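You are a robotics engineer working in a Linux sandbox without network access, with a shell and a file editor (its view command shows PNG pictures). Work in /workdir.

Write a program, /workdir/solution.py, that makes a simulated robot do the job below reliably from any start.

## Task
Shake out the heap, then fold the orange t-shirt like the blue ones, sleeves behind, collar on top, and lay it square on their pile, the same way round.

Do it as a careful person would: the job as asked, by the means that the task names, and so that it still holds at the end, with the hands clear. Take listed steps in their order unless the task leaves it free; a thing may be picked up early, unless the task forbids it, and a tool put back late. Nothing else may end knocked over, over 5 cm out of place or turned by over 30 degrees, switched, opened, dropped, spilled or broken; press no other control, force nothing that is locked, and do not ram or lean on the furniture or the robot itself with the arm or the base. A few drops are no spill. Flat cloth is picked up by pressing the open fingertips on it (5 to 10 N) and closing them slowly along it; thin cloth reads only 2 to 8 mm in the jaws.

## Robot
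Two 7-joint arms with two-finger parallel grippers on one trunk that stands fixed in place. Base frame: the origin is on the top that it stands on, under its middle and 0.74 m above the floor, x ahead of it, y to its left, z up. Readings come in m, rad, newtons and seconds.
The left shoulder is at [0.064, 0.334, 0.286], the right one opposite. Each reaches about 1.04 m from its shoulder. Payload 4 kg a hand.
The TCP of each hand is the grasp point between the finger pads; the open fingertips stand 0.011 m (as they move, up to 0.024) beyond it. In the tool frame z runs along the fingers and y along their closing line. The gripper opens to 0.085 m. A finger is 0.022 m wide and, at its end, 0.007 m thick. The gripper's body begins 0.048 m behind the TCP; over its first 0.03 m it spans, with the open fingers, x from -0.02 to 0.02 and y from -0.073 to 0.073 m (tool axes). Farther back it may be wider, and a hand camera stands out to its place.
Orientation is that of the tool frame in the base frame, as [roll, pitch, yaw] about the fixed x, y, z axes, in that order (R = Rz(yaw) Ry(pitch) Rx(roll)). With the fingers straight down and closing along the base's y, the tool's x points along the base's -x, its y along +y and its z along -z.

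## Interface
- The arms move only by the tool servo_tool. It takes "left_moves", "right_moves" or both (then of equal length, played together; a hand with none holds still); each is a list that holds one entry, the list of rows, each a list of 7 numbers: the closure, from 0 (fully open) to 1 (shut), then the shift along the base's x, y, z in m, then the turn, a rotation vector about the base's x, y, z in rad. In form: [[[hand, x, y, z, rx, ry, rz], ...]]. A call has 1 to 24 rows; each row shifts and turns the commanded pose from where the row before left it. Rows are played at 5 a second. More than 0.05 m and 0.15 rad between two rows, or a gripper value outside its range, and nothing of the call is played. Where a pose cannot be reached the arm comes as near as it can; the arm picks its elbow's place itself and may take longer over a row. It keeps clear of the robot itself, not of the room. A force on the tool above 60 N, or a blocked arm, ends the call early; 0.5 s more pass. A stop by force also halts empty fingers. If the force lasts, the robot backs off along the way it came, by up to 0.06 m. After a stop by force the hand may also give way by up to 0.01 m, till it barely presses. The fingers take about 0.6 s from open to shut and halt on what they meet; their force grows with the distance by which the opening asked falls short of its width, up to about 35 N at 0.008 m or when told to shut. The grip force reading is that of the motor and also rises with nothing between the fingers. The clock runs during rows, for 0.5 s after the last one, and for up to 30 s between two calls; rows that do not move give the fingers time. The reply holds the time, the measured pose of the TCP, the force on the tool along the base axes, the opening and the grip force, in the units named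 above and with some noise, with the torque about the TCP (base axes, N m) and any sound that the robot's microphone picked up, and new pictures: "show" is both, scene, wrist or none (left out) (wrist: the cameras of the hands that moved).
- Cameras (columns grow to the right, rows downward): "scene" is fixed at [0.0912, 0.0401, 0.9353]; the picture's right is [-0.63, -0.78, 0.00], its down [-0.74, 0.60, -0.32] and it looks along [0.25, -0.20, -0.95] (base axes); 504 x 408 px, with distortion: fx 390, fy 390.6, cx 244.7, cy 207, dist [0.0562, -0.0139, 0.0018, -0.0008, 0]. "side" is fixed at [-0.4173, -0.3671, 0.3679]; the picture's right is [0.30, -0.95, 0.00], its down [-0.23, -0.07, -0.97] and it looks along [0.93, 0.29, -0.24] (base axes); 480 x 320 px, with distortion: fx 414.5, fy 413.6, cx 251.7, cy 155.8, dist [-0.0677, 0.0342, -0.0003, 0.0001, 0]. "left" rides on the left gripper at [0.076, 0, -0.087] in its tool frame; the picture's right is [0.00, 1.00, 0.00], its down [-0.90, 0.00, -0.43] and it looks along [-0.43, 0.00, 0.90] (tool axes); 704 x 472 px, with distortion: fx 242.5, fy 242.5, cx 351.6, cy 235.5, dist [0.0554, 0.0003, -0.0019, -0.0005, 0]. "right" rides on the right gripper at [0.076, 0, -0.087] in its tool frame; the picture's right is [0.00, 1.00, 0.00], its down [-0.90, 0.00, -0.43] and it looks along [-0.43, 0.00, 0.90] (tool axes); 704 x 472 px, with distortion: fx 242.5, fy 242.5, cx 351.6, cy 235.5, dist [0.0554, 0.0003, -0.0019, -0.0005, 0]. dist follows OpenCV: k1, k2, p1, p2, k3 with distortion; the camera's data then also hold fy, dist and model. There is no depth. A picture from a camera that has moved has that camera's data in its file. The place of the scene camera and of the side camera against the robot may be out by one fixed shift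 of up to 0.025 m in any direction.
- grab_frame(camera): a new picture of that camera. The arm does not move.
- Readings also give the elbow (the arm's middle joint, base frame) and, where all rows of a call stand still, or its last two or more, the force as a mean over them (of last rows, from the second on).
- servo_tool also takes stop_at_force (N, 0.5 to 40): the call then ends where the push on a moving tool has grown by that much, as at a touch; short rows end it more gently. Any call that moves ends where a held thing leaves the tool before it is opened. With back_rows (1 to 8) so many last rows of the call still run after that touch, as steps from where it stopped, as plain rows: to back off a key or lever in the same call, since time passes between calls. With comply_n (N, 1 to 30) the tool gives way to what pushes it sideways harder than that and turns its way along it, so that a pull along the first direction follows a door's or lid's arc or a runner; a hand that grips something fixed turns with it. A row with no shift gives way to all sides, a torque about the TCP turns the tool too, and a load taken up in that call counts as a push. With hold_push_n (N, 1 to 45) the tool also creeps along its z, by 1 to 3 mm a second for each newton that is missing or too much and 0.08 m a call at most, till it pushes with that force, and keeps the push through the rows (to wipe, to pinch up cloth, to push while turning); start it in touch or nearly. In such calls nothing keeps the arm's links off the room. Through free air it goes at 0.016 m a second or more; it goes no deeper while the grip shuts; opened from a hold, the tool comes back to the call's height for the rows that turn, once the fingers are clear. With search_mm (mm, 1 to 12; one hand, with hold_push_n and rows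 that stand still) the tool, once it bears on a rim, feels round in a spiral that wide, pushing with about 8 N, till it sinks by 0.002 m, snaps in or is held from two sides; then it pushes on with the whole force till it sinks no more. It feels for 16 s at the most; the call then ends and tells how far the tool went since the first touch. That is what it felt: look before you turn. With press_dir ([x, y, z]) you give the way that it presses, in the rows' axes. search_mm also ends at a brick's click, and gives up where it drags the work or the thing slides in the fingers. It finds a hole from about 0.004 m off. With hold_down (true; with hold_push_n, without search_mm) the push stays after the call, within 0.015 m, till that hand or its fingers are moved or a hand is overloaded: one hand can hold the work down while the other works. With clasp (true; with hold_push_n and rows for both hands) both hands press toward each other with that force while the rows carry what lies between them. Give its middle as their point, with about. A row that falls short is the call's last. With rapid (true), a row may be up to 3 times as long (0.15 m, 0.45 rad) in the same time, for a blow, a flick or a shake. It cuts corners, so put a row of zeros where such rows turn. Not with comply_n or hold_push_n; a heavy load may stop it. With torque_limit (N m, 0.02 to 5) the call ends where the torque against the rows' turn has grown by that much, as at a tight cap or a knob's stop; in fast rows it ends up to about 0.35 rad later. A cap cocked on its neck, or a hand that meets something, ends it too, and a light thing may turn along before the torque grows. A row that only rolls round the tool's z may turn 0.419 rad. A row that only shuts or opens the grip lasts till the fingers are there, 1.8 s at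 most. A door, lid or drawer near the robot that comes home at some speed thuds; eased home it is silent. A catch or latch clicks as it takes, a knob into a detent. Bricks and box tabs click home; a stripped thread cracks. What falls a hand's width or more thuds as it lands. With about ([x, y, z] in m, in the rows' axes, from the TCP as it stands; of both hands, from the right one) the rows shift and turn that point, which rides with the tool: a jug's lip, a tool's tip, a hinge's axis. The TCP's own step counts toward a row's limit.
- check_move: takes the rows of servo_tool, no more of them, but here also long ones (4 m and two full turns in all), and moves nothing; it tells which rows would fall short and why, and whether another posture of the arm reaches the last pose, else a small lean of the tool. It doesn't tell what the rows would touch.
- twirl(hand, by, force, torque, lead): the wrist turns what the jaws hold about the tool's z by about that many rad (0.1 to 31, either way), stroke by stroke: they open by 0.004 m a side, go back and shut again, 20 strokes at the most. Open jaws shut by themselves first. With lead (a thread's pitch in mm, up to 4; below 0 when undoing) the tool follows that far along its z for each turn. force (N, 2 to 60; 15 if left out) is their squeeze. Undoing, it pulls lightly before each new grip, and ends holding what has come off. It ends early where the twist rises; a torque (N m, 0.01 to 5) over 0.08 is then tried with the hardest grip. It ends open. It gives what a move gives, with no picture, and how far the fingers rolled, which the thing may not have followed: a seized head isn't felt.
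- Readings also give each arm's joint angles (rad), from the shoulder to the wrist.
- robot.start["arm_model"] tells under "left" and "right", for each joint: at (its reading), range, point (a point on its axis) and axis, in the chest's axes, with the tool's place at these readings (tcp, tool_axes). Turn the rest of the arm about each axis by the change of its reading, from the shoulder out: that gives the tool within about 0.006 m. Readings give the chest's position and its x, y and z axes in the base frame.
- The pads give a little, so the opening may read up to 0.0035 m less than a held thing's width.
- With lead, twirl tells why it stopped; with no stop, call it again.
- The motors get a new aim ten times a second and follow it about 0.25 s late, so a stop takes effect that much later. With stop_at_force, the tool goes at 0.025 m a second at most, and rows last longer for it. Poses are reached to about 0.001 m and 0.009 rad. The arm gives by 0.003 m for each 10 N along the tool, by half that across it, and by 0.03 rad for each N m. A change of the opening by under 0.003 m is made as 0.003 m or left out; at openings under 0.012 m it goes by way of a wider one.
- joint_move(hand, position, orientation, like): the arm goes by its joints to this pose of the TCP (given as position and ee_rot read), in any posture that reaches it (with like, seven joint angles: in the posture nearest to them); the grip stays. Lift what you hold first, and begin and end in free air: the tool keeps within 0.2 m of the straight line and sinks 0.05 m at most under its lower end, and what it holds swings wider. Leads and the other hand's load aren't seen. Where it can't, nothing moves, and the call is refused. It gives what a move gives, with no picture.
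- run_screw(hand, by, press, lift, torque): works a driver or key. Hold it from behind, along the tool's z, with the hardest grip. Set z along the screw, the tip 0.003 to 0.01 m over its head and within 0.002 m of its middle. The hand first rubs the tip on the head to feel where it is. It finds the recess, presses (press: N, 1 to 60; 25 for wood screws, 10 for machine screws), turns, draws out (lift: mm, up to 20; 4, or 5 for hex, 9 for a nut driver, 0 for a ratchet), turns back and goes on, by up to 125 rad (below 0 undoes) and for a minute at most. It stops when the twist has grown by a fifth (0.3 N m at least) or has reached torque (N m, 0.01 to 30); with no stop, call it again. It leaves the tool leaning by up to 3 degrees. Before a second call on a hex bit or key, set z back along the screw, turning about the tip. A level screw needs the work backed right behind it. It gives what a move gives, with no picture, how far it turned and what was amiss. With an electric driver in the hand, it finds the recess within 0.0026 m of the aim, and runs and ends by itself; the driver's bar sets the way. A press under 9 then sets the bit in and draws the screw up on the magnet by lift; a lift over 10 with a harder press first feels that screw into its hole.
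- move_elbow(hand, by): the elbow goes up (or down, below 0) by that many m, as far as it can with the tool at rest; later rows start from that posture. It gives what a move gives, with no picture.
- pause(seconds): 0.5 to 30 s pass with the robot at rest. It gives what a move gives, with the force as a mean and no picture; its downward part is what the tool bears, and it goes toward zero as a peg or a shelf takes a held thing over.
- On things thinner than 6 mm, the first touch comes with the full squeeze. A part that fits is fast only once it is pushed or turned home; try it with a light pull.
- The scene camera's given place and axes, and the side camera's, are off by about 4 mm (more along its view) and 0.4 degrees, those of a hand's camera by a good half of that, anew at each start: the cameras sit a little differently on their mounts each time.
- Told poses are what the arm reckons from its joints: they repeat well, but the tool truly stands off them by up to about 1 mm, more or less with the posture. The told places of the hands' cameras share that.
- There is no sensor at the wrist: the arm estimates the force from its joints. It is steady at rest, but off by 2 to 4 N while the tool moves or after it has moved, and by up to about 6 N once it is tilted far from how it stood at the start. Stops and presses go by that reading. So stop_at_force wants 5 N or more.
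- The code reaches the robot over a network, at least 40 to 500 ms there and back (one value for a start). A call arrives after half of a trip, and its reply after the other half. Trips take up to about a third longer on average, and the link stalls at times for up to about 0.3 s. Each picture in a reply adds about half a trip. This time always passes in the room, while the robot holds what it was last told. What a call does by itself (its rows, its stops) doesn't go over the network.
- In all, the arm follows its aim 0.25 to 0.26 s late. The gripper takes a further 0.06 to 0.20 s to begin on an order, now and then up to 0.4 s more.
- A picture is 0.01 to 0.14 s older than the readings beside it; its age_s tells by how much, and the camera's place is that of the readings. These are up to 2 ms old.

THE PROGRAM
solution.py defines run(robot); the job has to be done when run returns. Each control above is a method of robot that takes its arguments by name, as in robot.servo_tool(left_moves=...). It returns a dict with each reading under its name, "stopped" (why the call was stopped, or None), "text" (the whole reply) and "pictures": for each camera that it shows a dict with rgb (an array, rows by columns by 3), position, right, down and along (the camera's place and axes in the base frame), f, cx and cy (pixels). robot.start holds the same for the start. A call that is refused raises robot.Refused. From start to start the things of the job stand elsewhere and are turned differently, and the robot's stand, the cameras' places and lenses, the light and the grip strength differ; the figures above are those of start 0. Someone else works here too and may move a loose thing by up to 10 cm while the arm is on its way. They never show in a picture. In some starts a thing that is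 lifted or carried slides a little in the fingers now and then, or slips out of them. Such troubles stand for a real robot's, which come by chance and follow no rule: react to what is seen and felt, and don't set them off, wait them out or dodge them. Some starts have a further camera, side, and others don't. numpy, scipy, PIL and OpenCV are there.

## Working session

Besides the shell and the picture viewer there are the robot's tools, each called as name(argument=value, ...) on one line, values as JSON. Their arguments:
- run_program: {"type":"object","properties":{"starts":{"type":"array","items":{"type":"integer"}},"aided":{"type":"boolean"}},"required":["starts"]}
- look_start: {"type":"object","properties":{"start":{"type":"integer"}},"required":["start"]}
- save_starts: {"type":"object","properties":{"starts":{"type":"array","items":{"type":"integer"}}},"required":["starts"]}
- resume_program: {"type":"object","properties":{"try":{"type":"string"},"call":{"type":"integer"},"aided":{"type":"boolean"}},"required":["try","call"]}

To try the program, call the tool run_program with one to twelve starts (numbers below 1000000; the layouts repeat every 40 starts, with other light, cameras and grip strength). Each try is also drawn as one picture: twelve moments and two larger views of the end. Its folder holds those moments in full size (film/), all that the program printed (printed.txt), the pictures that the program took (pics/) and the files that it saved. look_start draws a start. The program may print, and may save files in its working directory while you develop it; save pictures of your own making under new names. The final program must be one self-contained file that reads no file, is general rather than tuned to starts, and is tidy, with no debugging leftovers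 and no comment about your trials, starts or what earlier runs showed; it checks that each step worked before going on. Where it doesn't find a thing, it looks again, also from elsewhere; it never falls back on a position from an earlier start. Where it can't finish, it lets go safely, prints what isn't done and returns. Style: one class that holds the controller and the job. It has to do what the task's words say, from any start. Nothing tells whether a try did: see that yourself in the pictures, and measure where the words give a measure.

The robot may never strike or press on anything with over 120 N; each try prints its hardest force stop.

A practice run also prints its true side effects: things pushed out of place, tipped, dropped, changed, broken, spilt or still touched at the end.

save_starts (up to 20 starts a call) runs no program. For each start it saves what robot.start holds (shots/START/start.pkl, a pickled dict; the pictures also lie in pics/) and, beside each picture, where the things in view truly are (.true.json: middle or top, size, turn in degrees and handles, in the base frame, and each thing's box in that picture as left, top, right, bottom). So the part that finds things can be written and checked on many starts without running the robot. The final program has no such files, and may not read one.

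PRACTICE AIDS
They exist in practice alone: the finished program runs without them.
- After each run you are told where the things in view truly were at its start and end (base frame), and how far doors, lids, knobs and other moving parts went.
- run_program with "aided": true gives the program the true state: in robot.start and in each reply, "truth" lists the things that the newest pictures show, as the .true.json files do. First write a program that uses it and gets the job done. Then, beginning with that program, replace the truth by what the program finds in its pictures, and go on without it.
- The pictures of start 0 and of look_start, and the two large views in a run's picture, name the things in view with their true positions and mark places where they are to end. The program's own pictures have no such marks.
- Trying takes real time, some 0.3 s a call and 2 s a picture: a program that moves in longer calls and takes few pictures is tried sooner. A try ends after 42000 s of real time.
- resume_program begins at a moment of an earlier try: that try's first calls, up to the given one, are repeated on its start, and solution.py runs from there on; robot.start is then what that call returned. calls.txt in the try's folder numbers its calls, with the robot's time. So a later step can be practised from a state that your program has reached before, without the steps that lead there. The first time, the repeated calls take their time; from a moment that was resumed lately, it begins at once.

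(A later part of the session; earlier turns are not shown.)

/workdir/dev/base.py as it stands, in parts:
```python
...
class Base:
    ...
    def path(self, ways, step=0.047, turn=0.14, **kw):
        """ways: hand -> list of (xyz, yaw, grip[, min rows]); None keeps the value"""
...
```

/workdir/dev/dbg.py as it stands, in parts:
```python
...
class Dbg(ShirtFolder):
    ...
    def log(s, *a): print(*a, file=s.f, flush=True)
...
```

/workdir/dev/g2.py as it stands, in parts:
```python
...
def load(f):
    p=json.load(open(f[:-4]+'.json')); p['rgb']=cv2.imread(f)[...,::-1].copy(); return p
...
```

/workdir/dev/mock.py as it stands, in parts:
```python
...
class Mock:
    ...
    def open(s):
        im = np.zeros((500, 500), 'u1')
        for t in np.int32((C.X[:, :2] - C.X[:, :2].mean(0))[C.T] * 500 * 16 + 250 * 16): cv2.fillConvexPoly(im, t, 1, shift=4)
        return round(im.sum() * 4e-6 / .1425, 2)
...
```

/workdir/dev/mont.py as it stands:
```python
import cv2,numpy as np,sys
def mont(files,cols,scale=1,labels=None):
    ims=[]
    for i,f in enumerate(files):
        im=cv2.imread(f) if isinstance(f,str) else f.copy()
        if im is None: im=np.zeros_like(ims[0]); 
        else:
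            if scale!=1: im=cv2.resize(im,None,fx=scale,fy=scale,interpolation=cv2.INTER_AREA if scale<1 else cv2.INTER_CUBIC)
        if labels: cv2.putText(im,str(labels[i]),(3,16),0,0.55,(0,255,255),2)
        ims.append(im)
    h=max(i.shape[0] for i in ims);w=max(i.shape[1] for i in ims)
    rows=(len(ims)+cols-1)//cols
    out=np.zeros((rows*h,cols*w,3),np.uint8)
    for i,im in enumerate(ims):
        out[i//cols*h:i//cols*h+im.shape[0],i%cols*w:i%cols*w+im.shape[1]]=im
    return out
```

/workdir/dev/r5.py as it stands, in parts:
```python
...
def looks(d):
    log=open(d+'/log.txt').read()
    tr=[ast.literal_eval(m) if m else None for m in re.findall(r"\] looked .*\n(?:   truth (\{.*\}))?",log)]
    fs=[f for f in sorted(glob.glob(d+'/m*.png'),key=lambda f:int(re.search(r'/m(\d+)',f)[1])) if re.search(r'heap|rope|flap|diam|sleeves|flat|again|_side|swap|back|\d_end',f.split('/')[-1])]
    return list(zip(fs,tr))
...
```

View /workdir/v/a.png

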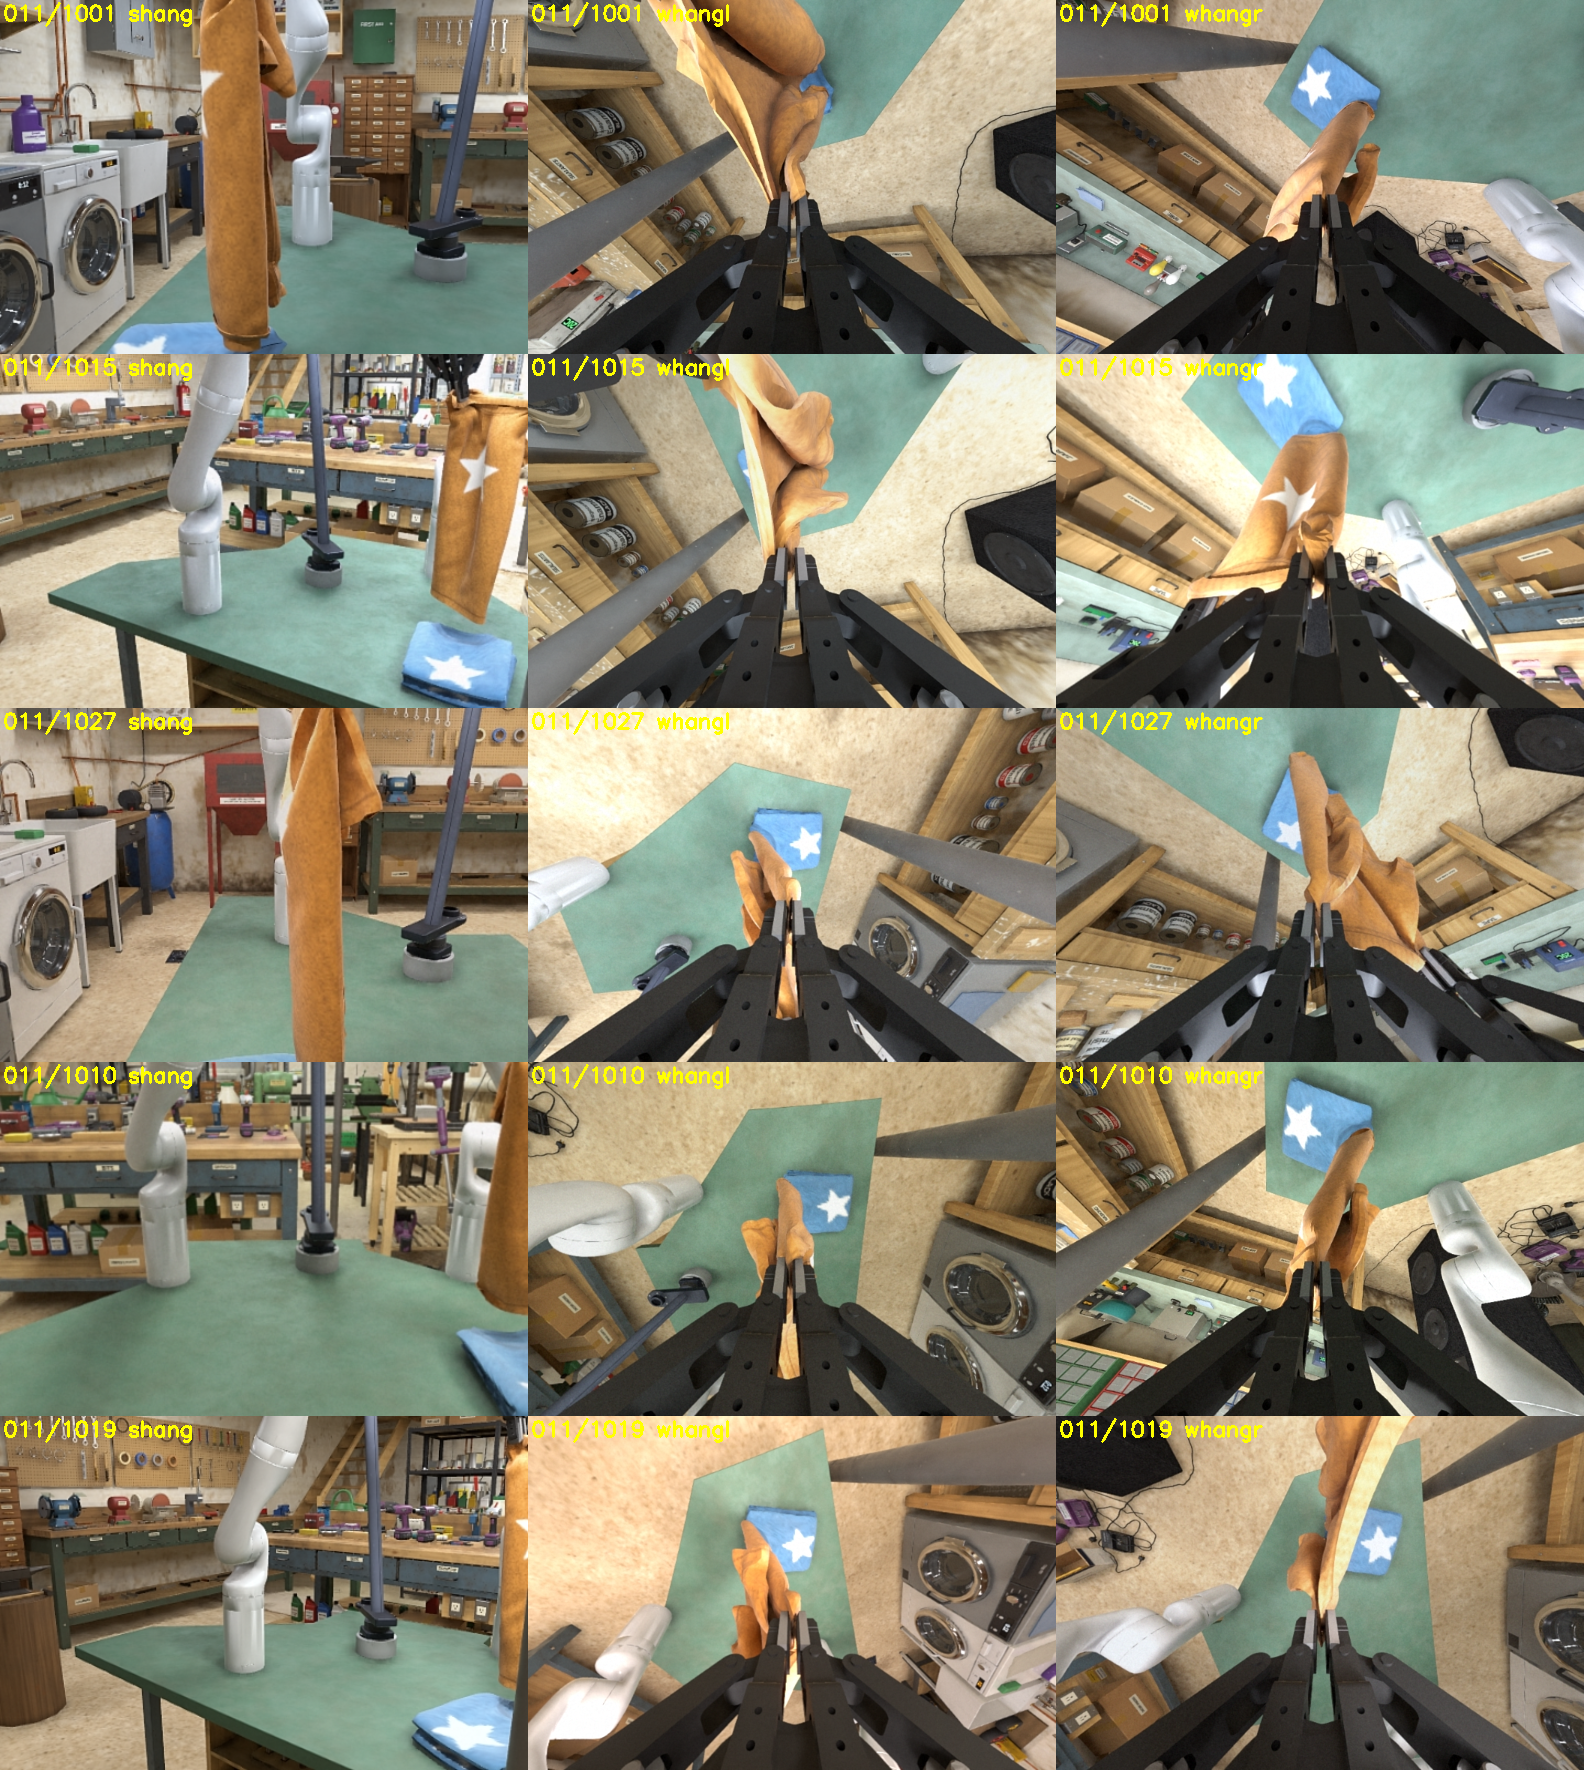

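```bash
cd /workdir; cat dev/r1.py; python3 dev/r1.py 011 1004,1007,1009,1010 7
```

```text
"""rope pictures, zoomed, with true corners and the pinch that followed"""
import sys,glob,re,ast; sys.path.insert(0,'/workdir/dev')
from mont import *
run=sys.argv[1]; T=[]; cols=int(sys.argv[3])
def px(p): i=(np.asarray(p[:2])-(-.2,-.7))/.002; return np.array([699-i[1],499-i[0]])
for s in sys.argv[2].split(','):
    d=f'/workdir/runs/{run}_start{s}'; log=open(d+'/log.txt').read()
    tr=[ast.literal_eval(m) for m in re.findall(r"truth (\{.*\})",log)]
    fs=[f for f in sorted(glob.glob(d+'/m*.png')) if re.search(r'heap|rope|diam|sleeves|flat|again|_side|swap|back|\d_end',f.split('/')[-1])]
    row=[]
    for f,t in list(zip(fs,tr))[int(sys.argv[4]) if len(sys.argv)>4 else 0:][:cols]:
        im=cv2.imread(f); P=np.array([px(p) for p in t['own_corners']+[t['neck']]])
        a=im.astype(int); m=((a[...,2]>1.7*a[...,0])&(a[...,2]>110)&(np.load(d+'/edge.npy')[::-1,::-1]>0)).astype('u1'); m=cv2.morphologyEx(m,cv2.MORPH_OPEN,np.ones((5,5)))
        n,l,st,c=cv2.connectedComponentsWithStats(m); k=1+np.argmax(st[1:,4]); c=st[k,:2]+st[k,2:4]//2; N=130
        o=cv2.copyMakeBorder(im,N,N,N,N,0)[c[1]:c[1]+2*N,c[0]:c[0]+2*N]; o=cv2.resize(o,None,fx=1.2,fy=1.2,interpolation=cv2.INTER_CUBIC)
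        for p,nm in zip(P,'ABCDn'):
            q=np.int32((p-c+N)*1.2); cv2.circle(o,q.tolist(),2,(0,0,0),-1); cv2.putText(o,nm,(q+(3,-3)).tolist(),0,.5,(255,255,255),1)
        cv2.putText(o,s+' '+f.split('/')[-1][1:-4],(3,16),0,.55,(0,255,255),2); row.append(o)
    T+=row+[row[0]*0]*(cols-len(row))
cv2.imwrite('/workdir/v/a.png',mont(T,cols,1))
```

View /workdir/v/a.png

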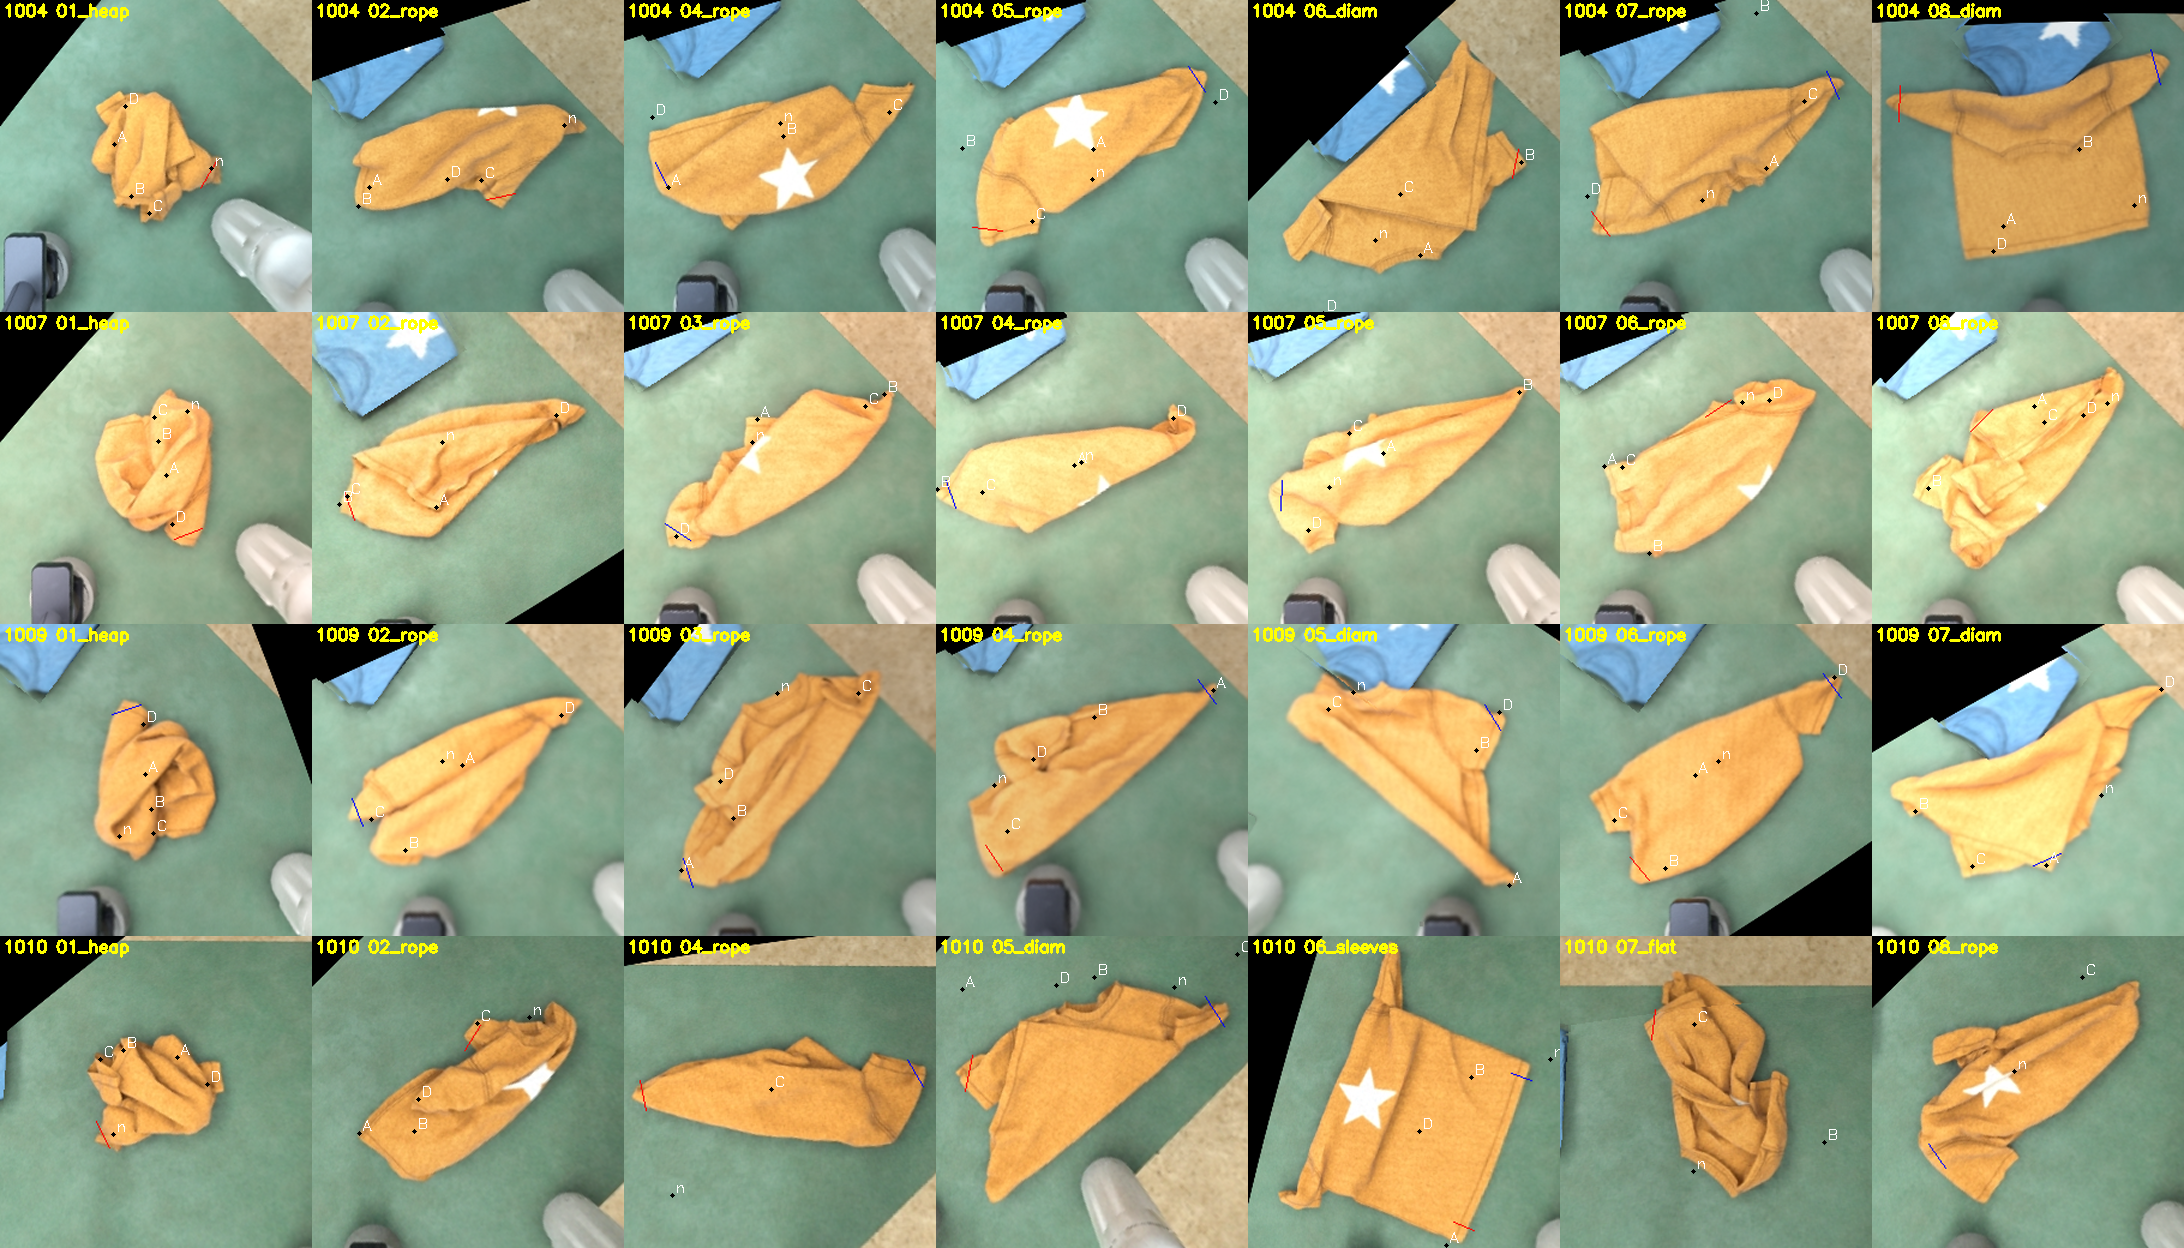

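```bash
cd /workdir; sed -i "s/r'heap|rope|diam/r'heap|flap|rope|diam/" dev/r1.py; grep -n "" runs/011_start1010/log.txt | sed -n '/LAY sleeves/,/LAY rope/p' | grep -v "joint_move" | cut -c1-260 | head -32; echo; grep -v joint_move runs/011_start1004/log.txt | sed -n '/LAY sleeves/,/LAY rope/p' | cut -c1-260; echo;  grep -v joint_move runs/011_start1014/log.txt | sed -n '/LAY flat/,/LAY rope/p' | cut -c1-260
```

```text
49:  LAY sleeves 0.4 ([0.34, 0.04], 67, 1)
52:[224s 2774 #94] pinched l [0.239, -0.097, 0.027] F[0.5, -0.2, -0.1] w0.0045 r [0.343, -0.508, 0.025] F[-0.8, -0.5, -1.1] w0.0039
53:[229s 2969 #97] stretched 0.423 -> 0.440 l [0.018, -0.176, 0.381] F[2.5, -1.1, 0.1] w0.0045 r [0.424, -0.344, 0.38] F[-1.0, -1.2, -1.8] w0.0039
56:[249s 3325 #105] looked sleeves l [0.36, 0.499, 0.329] F[1.0, -0.3, -0.2] w0.0852 r [0.289, -0.097, 0.463] F[-1.1, -1.4, 0.2] w0.0852
57:   truth {'own_corners': [[0.068, -0.156, 0.009], [0.358, -0.26, 0.002], [0.554, -0.044, 0.013], [0.135, 0.126, 0.003]], 'neck': [0.31, -0.042, 0.004], 'lies_open': 0.68, 'top_z': 0.038} area 0.102 star 0.004
58:   shape 0.97 True corners True cuffs True
59:   offers [('rope', 200), ('rope', 206), ('rope', 206), ('rope', 208), ('rope', 267), ('diam', 140), ('sleeves', 85), ('flat', 0), ('swap', 30)] diameter 0.512
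60:   plan 6.7 (4.9s) [[0.342, -0.245], [0.092, -0.15]] {'r': [0.34, -0.24, 0.03, -0.36, 0.0, -0.0], 'l': [0.09, -0.15, 0.03, -0.36, 0.0, -0.0]} ([0.33, -0.32], -97, -1)
61:  LAY flat 6.7 ([0.33, -0.32], -97, -1)
63:[269s 3467 #113] pinched l [0.091, -0.15, 0.027] F[1.0, -1.2, 2.2] w0.0021 r [0.342, -0.245, 0.027] F[1.2, -3.7, 0.0] w0.0021
64:[277s 3668 #116] stretched 0.267 -> 0.279 l [0.52, 0.082, 0.481] F[-3.2, 0.6, -0.3] w0.0021 r [0.247, 0.118, 0.481] F[3.7, -1.6, 0.6] w0.0021
67:[301s 3988 #127] looked flat l [0.418, -0.047, 0.449] F[1.3, -0.1, -1.3] w0.0852 r [0.36, -0.5, 0.33] F[-0.3, -0.5, 1.2] w0.0852
68:   truth {'own_corners': [[0.642, -0.01, -0.029], [0.563, 0.029, 0.003], [0.471, -0.185, 0.022], [0.565, -0.022, 0.001]], 'neck': [0.315, -0.072, 0.013], 'lies_open': 0.38, 'top_z': 0.054} area 0.055 star 0.0
69:   flat [ 0.432 -0.171] 76.0 0.0 -0.175 0.157
70:   shape 0.74 True corners False cuffs True
71:   offers [('rope', 200), ('rope', 201), ('rope', 227), ('rope', 233), ('rope', 255)] diameter 0.366
72:   plan 0.5 (0.0s) [[0.554, 0.024]] {'l': [0.55, 0.02, 0.03, 1.43, 0.0, 0.0]} ([0.46, -0.25], -52, 1)
73:  LAY rope 0.5 ([0.46, -0.25], -52, 1)
101:  LAY sleeves 0.5 ([0.26, -0.22], -97, 1)
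103:[431s 6386 #188] pinched l [0.135, -0.061, 0.026] F[-0.1, -0.4, -0.9] w0.0027 r [0.432, -0.282, 0.026] F[-0.1, -2.3, 2.5] w0.0045
104:[440s 6607 #195] stretched 0.371 -> 0.440 l [0.088, 0.125, 0.38] F[2.6, -0.8, -2.4] w0.0024 r [0.524, 0.069, 0.38] F[-3.1, -2.0, -1.5] w0.0045
105:    short row: right 1 (row 1: joint 6 at its end (1 is at the shoulder); short by 0.006 m and 0.0 rad) [0.646, 0.866, -0.127, 0.133, -0.002, 2.056, -0.853]
106:    short row: right 2 (row 2: joint 6 at its end (1 is at the shoulder); short by 0.008 m and 0.0 rad) [0.646, 0.873, -0.155, 0.126, 0.024, 2.058, -0.855]
109:[461s 7128 #205] looked sleeves l [0.36, 0.5, 0.329] F[1.8, -0.8, -1.6] w0.0852 r [0.282, -0.084, 0.463] F[0.4, -1.9, -1.8] w0.0852
110:   truth {'own_corners': [[0.191, 0.11, 0.001], [0.502, 0.058, 0.004], [0.503, -0.246, 0.006], [0.051, -0.172, 0.01]], 'neck': [0.277, -0.125, 0.006], 'lies_open': 0.73, 'top_z': 0.03} area 0.111 star 0.0
111:   shape 0.95 None corners True cuffs True
112:   offers [('rope', 200), ('rope', 201), ('rope', 203), ('rope', 204), ('rope', 269), ('diam', 140), ('sleeves', 85), ('flat', 0), ('swap', 30)] diameter 0.518
113:   plan 1.9 (1.9s) [[0.47, 0.033], [0.213, 0.084]] {'l': [0.47, 0.03, 0.03, -0.19, 0.0, -0.0], 'r': [0.21, 0.08, 0.03, 2.95, -0.0, 0.0]} ([0.12, -0.04], 172, -1)
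114:  LAY flat 1.9 ([0.12, -0.04], 172, -1)
116:[478s 7237 #213] pinched l [0.469, 0.033, 0.027] F[1.2, 0.7, 1.8] w0.0033 r [0.213, 0.085, 0.027] F[1.0, 0.5, 2.6] w0.0072
117:[483s 7338 #215] stretched 0.262 -> 0.274 l [0.553, 0.033, 0.481] F[-0.9, -6.2, -0.6] w0.0033 r [0.518, -0.232, 0.48] F[-1.5, 3.9, -2.0] w0.0036
119:[501s 7572 #222] looked flat l [0.36, 0.501, 0.33] F[1.3, -0.2, -1.3] w0.0852 r [0.307, -0.074, 0.463] F[0.4, -2.8, -2.7] w0.0849

  LAY sleeves 1.3 ([0.38, -0.03], 45, 1)
[329s 5054 #141] pinched l [0.377, 0.242, 0.026] F[-1.0, 0.0, 1.0] w0.0056 r [0.439, -0.185, 0.026] F[0.2, 1.1, -0.7] w0.0043
    move_elbow left [ 1.2  0.4 -0.7  1.2  0.3  1.6 -2.6] -> [ 1.3  0.3 -0.5  1.3  0.2  1.6 -2.5] 1.3
[337s 5302 #144] stretched 0.431 -> 0.440 l [-0.006, -0.1, 0.38] F[-0.2, -0.6, -0.8] w0.0056 r [0.306, -0.41, 0.38] F[-0.9, 0.5, -3.0] w0.0043
[356s 5627 #151] looked sleeves l [0.36, 0.499, 0.329] F[-0.6, -0.1, -0.8] w0.0852 r [0.274, -0.131, 0.463] F[-1.3, 1.2, -2.2] w0.0852
   truth {'own_corners': [[0.058, -0.154, 0.002], [0.299, -0.332, 0.002], [0.524, -0.198, 0.001], [0.203, 0.13, 0.003]], 'neck': [0.292, -0.113, 0.015], 'lies_open': 0.69, 'top_z': 0.027} area 0.103 star 0.0
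   shape 0.96 None corners True cuffs True
   offers [('rope', 200), ('rope', 204), ('rope', 206), ('rope', 207), ('rope', 208), ('diam', 140), ('sleeves', 85), ('flat', 0), ('swap', 30)] diameter 0.495
   plan 17.9 (6.8s) [[0.098, -0.15], [0.295, -0.307]] {'l': [0.1, -0.15, 0.03, -0.67, 0.0, -0.0], 'r': [0.3, -0.31, 0.03, -0.67, 0.09, -0.07]} ([0.12, -0.01], 142, -1)
  LAY flat 17.9 ([0.12, -0.01], 142, -1)
[379s 5879 #160] pinched l [0.098, -0.15, 0.027] F[-1.3, 0.2, 1.5] w0.0032 r [0.297, -0.308, 0.027] F[-1.5, 1.4, 0.3] w0.0029
[389s 6280 #166] stretched 0.255 -> 0.286 l [0.539, -0.156, 0.481] F[-4.5, -3.7, -1.5] w0.0032 r [0.367, -0.38, 0.481] F[3.2, 3.5, -0.3] w0.0029
    move_elbow right [ 1.1  0.3 -0.6  2.3  0.2  0.8 -2.6] -> [ 1.4  0.2 -0.3  2.3  0.   0.8 -2.4] 1.7
[408s 6586 #174] looked flat l [0.36, 0.5, 0.33] F[-1.0, 1.9, -0.4] w0.0852 r [0.267, -0.13, 0.463] F[-0.3, -0.3, -0.1] w0.0852
   truth {'own_corners': [[0.2, 0.136, 0.002], [0.01, -0.117, 0.01], [0.252, -0.309, 0.001], [0.471, -0.121, 0.027]], 'neck': [0.432, -0.245, 0.002], 'lies_open': 0.85, 'top_z': 0.037} area 0.129 star 0.0039
   flat [0.101 0.008] -37.6 1.0 -0.165 0.191
   shape 0.91 True corners True cuffs False
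   offers [('rope', 200), ('rope', 201), ('rope', 204), ('rope', 208), ('rope', 208), ('flat', 22), ('swap', 52)] diameter 0.501
   plan 17.4 (0.1s) [[0.044, -0.103], [0.207, 0.102]] {'r': [0.05, -0.1, 0.03, 4.05, 0.07, 0.09], 'l': [0.21, 0.1, 0.03, -2.23, -0.0, -0.0]} ([0.34, -0.3], -67, -1)
  LAY flat 17.4 ([0.34, -0.3], -67, -1)
    short row: right 3 (row 3: the arm would meet the robot's body; short by 0.004 m and 0.0 rad) [1.487, 0.546, -0.131, 2.429, -0.037, 0.26, 2.489]
[423s 6674 #182] pinched l [0.208, 0.102, 0.027] F[-2.2, 0.7, 3.5] w0.0032 r [0.046, -0.1, 0.031] F[-1.8, -0.2, 0.8] w0.0016
[430s 6993 #187] stretched 0.259 -> 0.305 l [0.324, 0.146, 0.48] F[-2.5, -0.1, -0.1] w0.0032 r [0.044, 0.03, 0.48] F[3.3, 1.0, -1.1] w0.0016
    stopped: stopped in row 15 (right hand): the held thing left the tool; the commanded pose is now th [[0.1, 0.1, -1.0], [0.3, 0.5, -1.0]]
[437s 7169 #189] SETBACK stopped in row 15 (right hand): the held thing left the tool; the commanded pose l [0.438, -0.128, 0.152] F[0.1, 0.1, -1.0] w0.0032 r [0.156, -0.244, 0.152] F[0.3, 0.5, -1.0] w0.0
[463s 7545 #199] looked again l [0.36, 0.5, 0.331] F[-0.3, -0.4, 0.7] w0.0848 r [0.265, -0.135, 0.463] F[-0.3, -0.8, -0.7] w0.0848
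   truth {'own_corners': [[0.361, -0.32, 0.015], [0.153, -0.138, 0.005], [0.104, 0.112, 0.009], [0.209, -0.073, 0.001]], 'neck': [0.241, 0.089, 0.002], 'lies_open': 0.41, 'top_z': 0.043} area 0.06 star 0.0
   offers [('rope', 200), ('rope', 208), ('rope', 217), ('rope', 220), ('rope', 228)] diameter 0.512
   plan 1.4 (0.0s) [[0.35, -0.317]] {'r': [0.35, -0.32, 0.03, -0.75, 0.0, -0.0]} ([0.33, -0.36], -75, 1)
  LAY rope 1.4 ([0.33, -0.36], -75, 1)

  LAY flat 12.5 ([0.23, 0.18], 97, -1)
[293s 3728 #125] pinched l [0.412, -0.036, 0.027] F[1.2, -3.7, 5.2] w0.003 r [0.156, -0.092, 0.027] F[-1.2, -1.8, 2.8] w0.0022
[300s 3890 #128] stretched 0.262 -> 0.259 l [0.16, -0.253, 0.48] F[2.3, 0.7, 2.3] w0.0033 r [0.415, -0.219, 0.481] F[-4.6, -2.7, 0.8] w0.0022
[323s 4127 #136] looked flat l [0.36, 0.499, 0.331] F[1.2, -3.3, 3.4] w0.0851 r [0.252, -0.008, 0.463] F[0.2, 0.8, 0.8] w0.0851
   truth {'own_corners': [[0.119, 0.191, 0.014], [0.379, 0.201, 0.013], [0.413, -0.113, 0.001], [0.114, -0.101, 0.002]], 'neck': [0.264, -0.206, 0.003], 'lies_open': 0.79, 'top_z': 0.039} area 0.122 star 0.0
   flat [0.232 0.2  ] -85.0 1.0 -0.18 0.182
   plan 4.8 (0.1s) [[0.124, 0.174], [0.11, -0.136]] {'l': [0.13, 0.17, 0.03, -1.28, 0.1, -0.35], 'r': [0.11, -0.13, 0.03, -1.18, -0.09, 0.22]} 
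   plan 0.3 (0.1s) [[0.358, 0.186], [0.414, -0.104]] {'l': [0.36, 0.19, 0.03, 1.66, -0.0, 0.0], 'r': [0.41, -0.1, 0.03, 1.66, -0.0, 0.0]} 
   plan 4.1 (0.1s) [[0.337, -0.164], [0.193, -0.177]] {'l': [0.34, -0.16, 0.03, 0.09, 0.24, 0.02], 'r': [0.2, -0.18, 0.03, 3.23, 0.24, 0.02]} 
   can fold True
   plan 4.8 (0.1s) [[0.124, 0.174], [0.11, -0.136]] {'l': [0.13, 0.17, 0.03, -1.28, 0.1, -0.35], 'r': [0.11, -0.13, 0.03, -1.18, -0.09, 0.22]} 
[337s 4419 #144] pinched l [0.126, 0.165, 0.03] F[-2.2, -3.2, 9.0] w0.0033 r [0.108, -0.131, 0.028] F[-2.6, -0.2, 8.6] w0.0022
[347s 4682 #150] looked side l [0.361, 0.5, 0.33] F[0.5, -2.2, 1.8] w0.0851 r [0.247, -0.009, 0.462] F[-0.9, -0.8, -0.1] w0.0851
   truth {'own_corners': [[0.134, 0.198, 0.003], [0.377, 0.2, 0.012], [0.413, -0.113, 0.001], [0.17, -0.105, 0.015]], 'neck': [0.266, -0.207, 0.002], 'lies_open': 0.69, 'top_z': 0.034} area 0.104 star 0.0
   plan 0.3 (0.1s) [[0.357, 0.185], [0.414, -0.104]] {'l': [0.36, 0.18, 0.03, 1.66, -0.0, 0.0], 'r': [0.41, -0.1, 0.03, 1.66, -0.0, 0.0]} 
[367s 4886 #159] pinched l [0.359, 0.184, 0.027] F[2.9, -2.2, 3.5] w0.0022 r [0.416, -0.104, 0.029] F[3.2, 0.4, 6.6] w0.0041
[383s 5087 #166] looked side l [0.36, 0.5, 0.33] F[1.4, -2.9, 0.4] w0.0851 r [0.247, -0.008, 0.462] F[-1.5, -1.2, 1.1] w0.0851
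   truth {'own_corners': [[0.134, 0.198, 0.003], [0.29, 0.194, 0.015], [0.308, -0.118, 0.012], [0.17, -0.105, 0.015]], 'neck': [0.266, -0.207, 0.002], 'lies_open': 0.58, 'top_z': 0.044} area 0.087 star 0.0
   plan 0.0 (0.0s) [[0.141, 0.146]] {'r': [0.14, 0.15, 0.03, 1.66, -0.0, 0.0]} 
[394s 5203 #173] pinched l [0.359, 0.501, 0.331] F[1.0, -3.1, -0.6] w0.0851 r [0.14, 0.146, 0.027] F[-5.2, -0.1, 5.0] w0.0022
[404s 5302 #179] looked side l [0.36, 0.5, 0.33] F[1.3, -3.8, 0.1] w0.0851 r [0.246, -0.009, 0.462] F[-1.9, -0.7, 1.4] w0.0851
   truth {'own_corners': [[0.118, 0.192, 0.002], [0.29, 0.194, 0.015], [0.308, -0.118, 0.012], [0.17, -0.105, 0.015]], 'neck': [0.266, -0.207, 0.002], 'lies_open': 0.58, 'top_z': 0.044} area 0.086 star 0.0
   plan 0.0 (0.0s) [[0.138, 0.175]] {'r': [0.14, 0.17, 0.03, 1.66, -0.0, 0.0]} 
[416s 5388 #186] pinched l [0.36, 0.5, 0.33] F[2.0, -2.9, 1.0] w0.0851 r [0.137, 0.175, 0.027] F[-3.6, -0.9, 5.3] w0.0033
[424s 5531 #191] looked side l [0.36, 0.501, 0.33] F[1.2, -2.0, 0.2] w0.0851 r [0.247, -0.01, 0.463] F[-0.3, 1.4, 1.4] w0.0847
   truth {'own_corners': [[0.118, 0.188, 0.002], [0.29, 0.194, 0.015], [0.308, -0.118, 0.012], [0.17, -0.105, 0.015]], 'neck': [0.266, -0.207, 0.002], 'lies_open': 0.58, 'top_z': 0.044} area 0.087 star 0.0
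   strip [0.223 0.204] -83.0 0.43 [-0.111 -0.011] [0.112 0.424] [np.float64(0.22), np.float64(0.216), np.float64(0.216), np.float64(0.21), np.float64(0.19)]
[424s 5531 #191] SETBACK the sides are not folded in evenly l [0.36, 0.501, 0.33] F[1.2, -2.0, 0.2] w0.0851 r [0.247, -0.01, 0.463] F[-0.3, 1.4, 1.4] w0.0847
[435s 5564 #197] looked again l [0.244, 0.013, 0.462] F[2.3, -4.0, 0.4] w0.0851 r [0.36, -0.5, 0.329] F[-1.0, -0.1, -0.1] w0.0847
   truth {'own_corners': [[0.118, 0.188, 0.002], [0.29, 0.194, 0.015], [0.308, -0.118, 0.012], [0.17, -0.105, 0.015]], 'neck': [0.266, -0.207, 0.002], 'lies_open': 0.58, 'top_z': 0.044} area 0.087 star 0.0
   offers [('rope', 200), ('rope', 200), ('rope', 201), ('rope', 203), ('rope', 204)] diameter 0.455
   plan 0.8 (0.2s) [[0.226, -0.206]] {'l': [0.23, -0.21, 0.03, -1.8, -0.0, -0.0]} ([0.36, -0.25], -75, 1)
  LAY rope 0.8 ([0.36, -0.25], -75, 1)
  LAY flat 14.8 ([0.26, 0.15], 97, -1)
[607s 8016 #278] pinched l [0.404, -0.068, 0.027] F[2.4, -1.6, 4.3] w0.0033 r [0.173, 0.035, 0.027] F[0.0, -1.2, 4.9] w0.0019
    move_elbow right [ 0.8 -0.4  0.2  1.6  0.1  1.9  2.1] -> [ 0.8 -0.4  0.2  1.6  0.1  1.9  2.1] 0.9
[615s 8136 #283] stretched 0.253 -> 0.289 l [0.458, -0.25, 0.481] F[-4.5, -3.5, -0.1] w0.0033 r [0.177, -0.287, 0.481] F[4.3, 0.5, -0.6] w0.0019
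    stopped: stopped in row 8 (left hand): the arm was blocked; the commanded pose is now the measured  [[10.1, -5.2, 9.0], [-1.8, -0.4, 2.9]]
    SHORT right 0.008 0.03 [ 0.36 -0.5   0.33  0.    0.    0.    0.08] [0.372, 0.103, 0.988, 1.723, -0.08, 1.381, 0.649]
[645s 8352 #297] looked flat l [0.36, 0.5, 0.33] F[0.0, -0.1, 0.3] w0.0851 r [0.376, -0.027, 0.463] F[-0.5, -2.3, 0.3] w0.0847
   truth {'own_corners': [[0.1, 0.15, 0.002], [0.421, 0.166, 0.011], [0.483, -0.089, 0.006], [0.174, -0.171, 0.007]], 'neck': [0.33, -0.24, 0.002], 'lies_open': 0.87, 'top_z': 0.058} area 0.132 star 0.0
[645s 8352 #297] end l [0.36, 0.5, 0.33] F[0.0, -0.1, 0.3] w0.0851 r [0.376, -0.027, 0.463] F[-0.5, -2.3, 0.3] w0.0847
```

```bash
cd /workdir; python3 dev/sh2.py 011 'sleeves|flat|side|again' a 1004,1007,1010,1014,1036,1020,1001,1015 1 7 w
```

```text
(no output)
```

View /workdir/v/a.png

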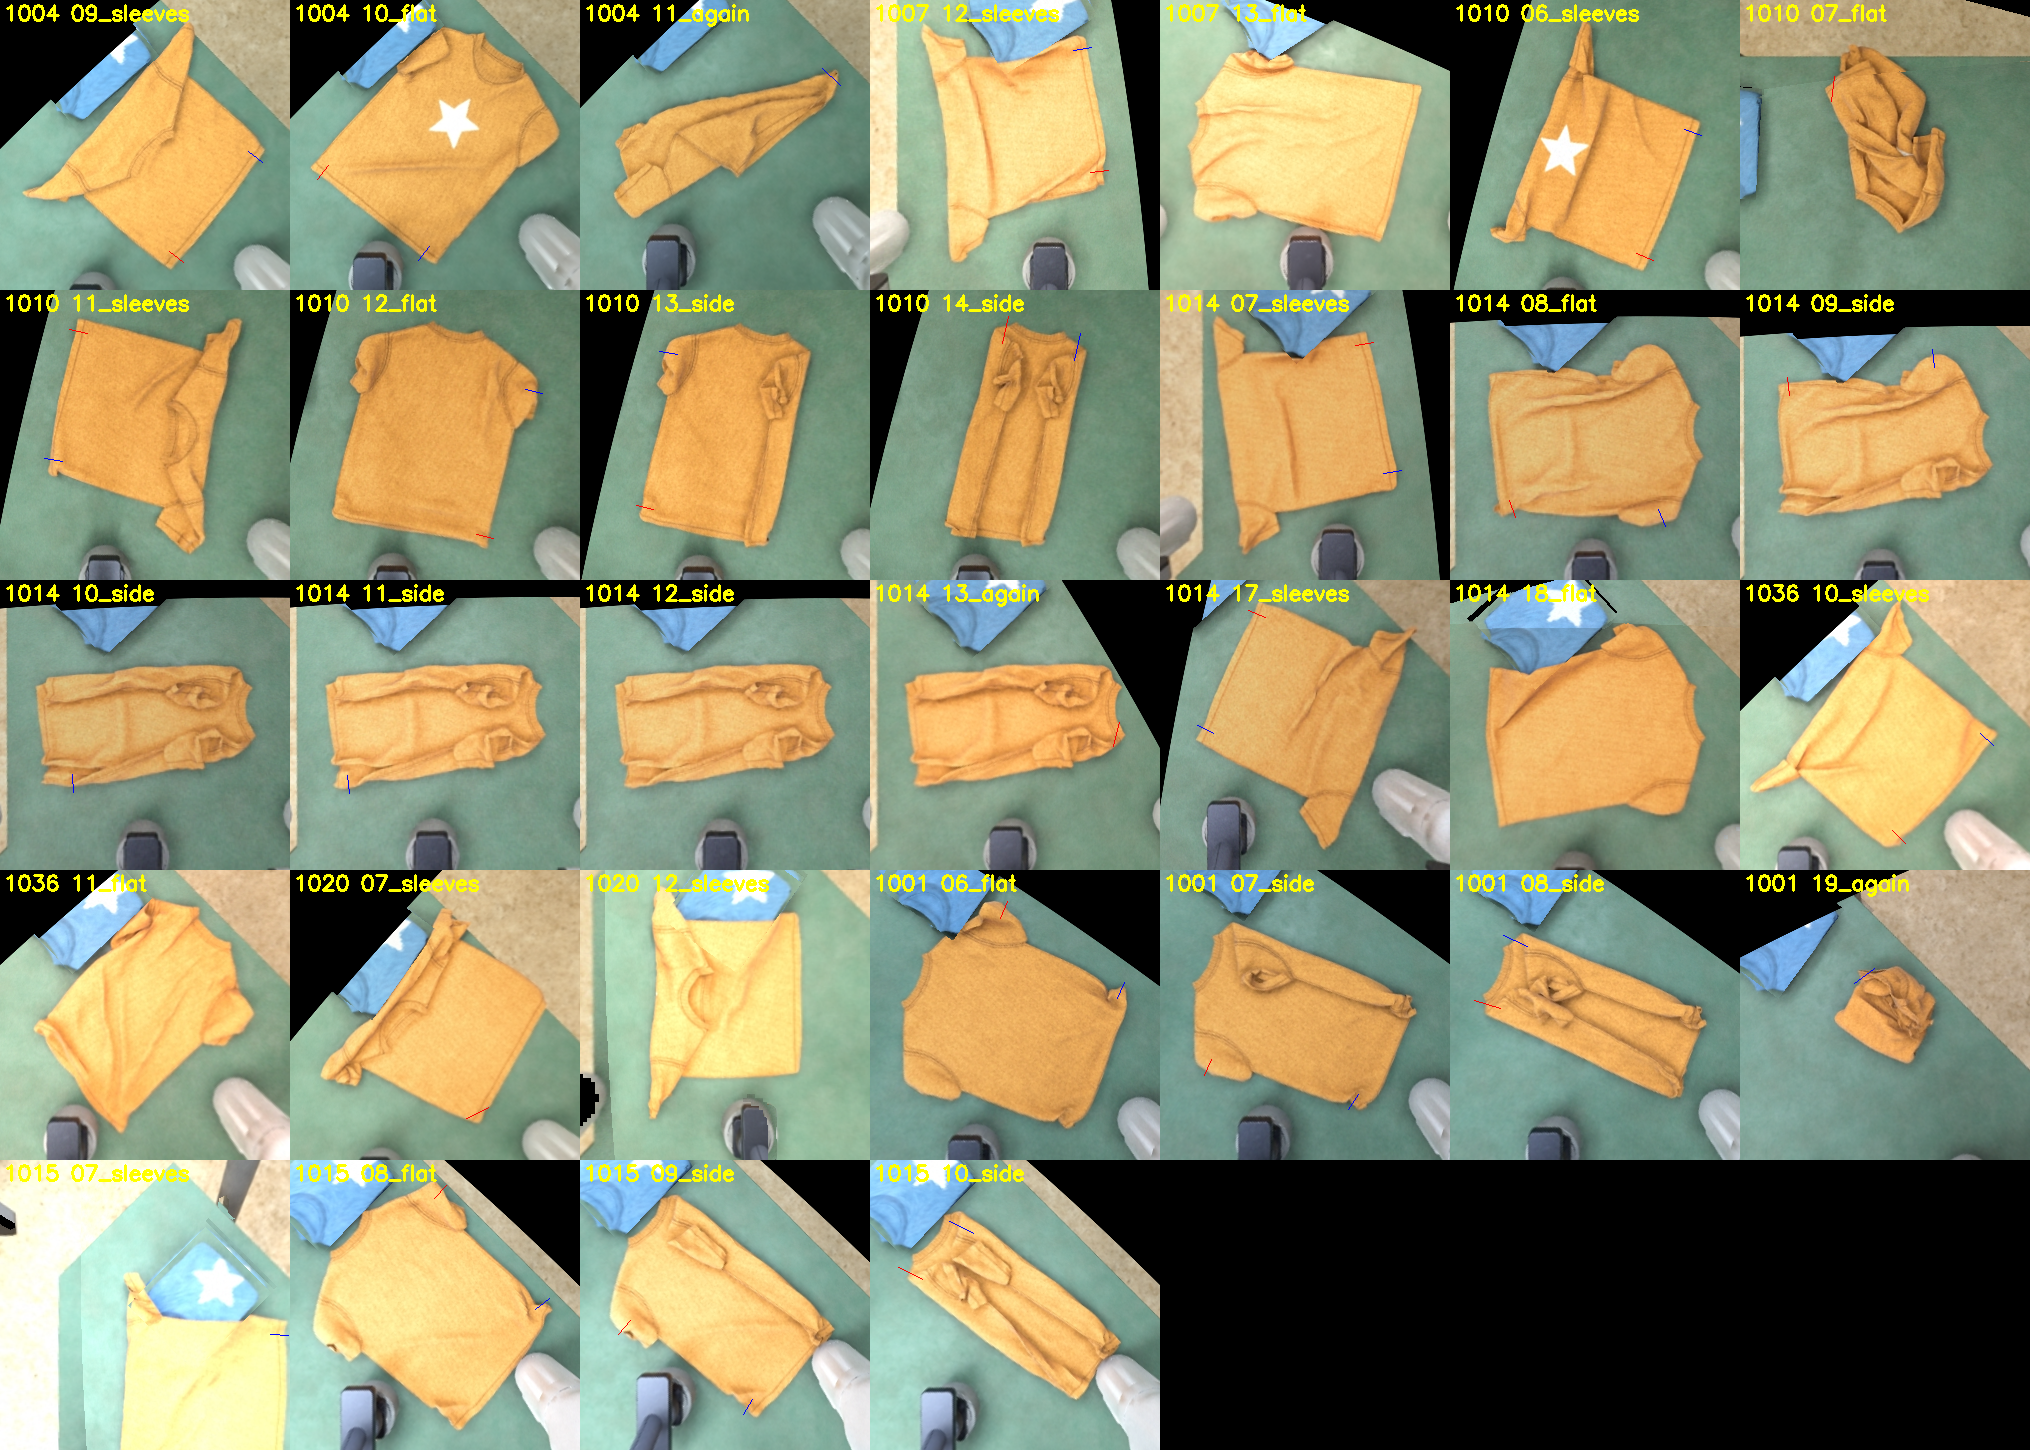

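```bash
cd /workdir; cat > dev/r6.py <<'E'
"""all looks of tries in order, wrapped, with true corners"""
import sys,glob,re,ast; sys.path.insert(0,'/workdir/dev')
from mont import *
run=sys.argv[1]; T=[]; cols=int(sys.argv[3]); pat=sys.argv[4] if len(sys.argv)>4 else 'heap|rope|flap|diam'
def px(p): i=(np.asarray(p[:2])-(-.2,-.7))/.002; return np.array([699-i[1],499-i[0]])
for s in sys.argv[2].split(','):
    d=f'/workdir/runs/{run}_start{s}'; log=open(d+'/log.txt').read()
    tr=[ast.literal_eval(m) for m in re.findall(r"truth (\{.*\})",log)]
    fs=[f for f in sorted(glob.glob(d+'/m*.png'),key=lambda f:int(re.search(r'/m(\d+)',f)[1])) if re.search(r'\d_(heap|flap|rope|diam|sleeves|flat|again|side|swap|back|end)',f.split('/')[-1])]
    for f,t in zip(fs,tr or [None]*99):
        if not re.search(pat,f.split('/')[-1]): continue
        im=cv2.imread(f); P=[px(p) for p in t['own_corners']+[t['neck']]] if t else []
        a=im.astype(int); m=((a[...,2]>1.55*a[...,0])&(a[...,2]>110)&(np.load(d+'/edge.npy')[::-1,::-1]>0)).astype('u1'); m=cv2.morphologyEx(m,cv2.MORPH_OPEN,np.ones((5,5)))
        n,l,st,c=cv2.connectedComponentsWithStats(m); k=1+np.argmax(st[1:,4]); c=st[k,:2]+st[k,2:4]//2; N=130
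        o=cv2.copyMakeBorder(im,N,N,N,N,0)[c[1]:c[1]+2*N,c[0]:c[0]+2*N].copy()
        for p,nm in zip(P,'ABCDn'):
            q=np.int32(p-c+N); cv2.circle(o,q.tolist(),2,(0,0,0),-1); cv2.putText(o,nm,(q+(3,-3)).tolist(),0,.5,(0,0,0),1)
        cv2.putText(o,s+' '+f.split('/')[-1][1:-4],(3,16),0,.55,(0,255,255),2); T.append(o)
cv2.imwrite('/workdir/v/a.png',mont(T,cols,1))
E
python3 dev/r6.py 011 1007,1009,1032,1027 8
```

```text
(no output)
```

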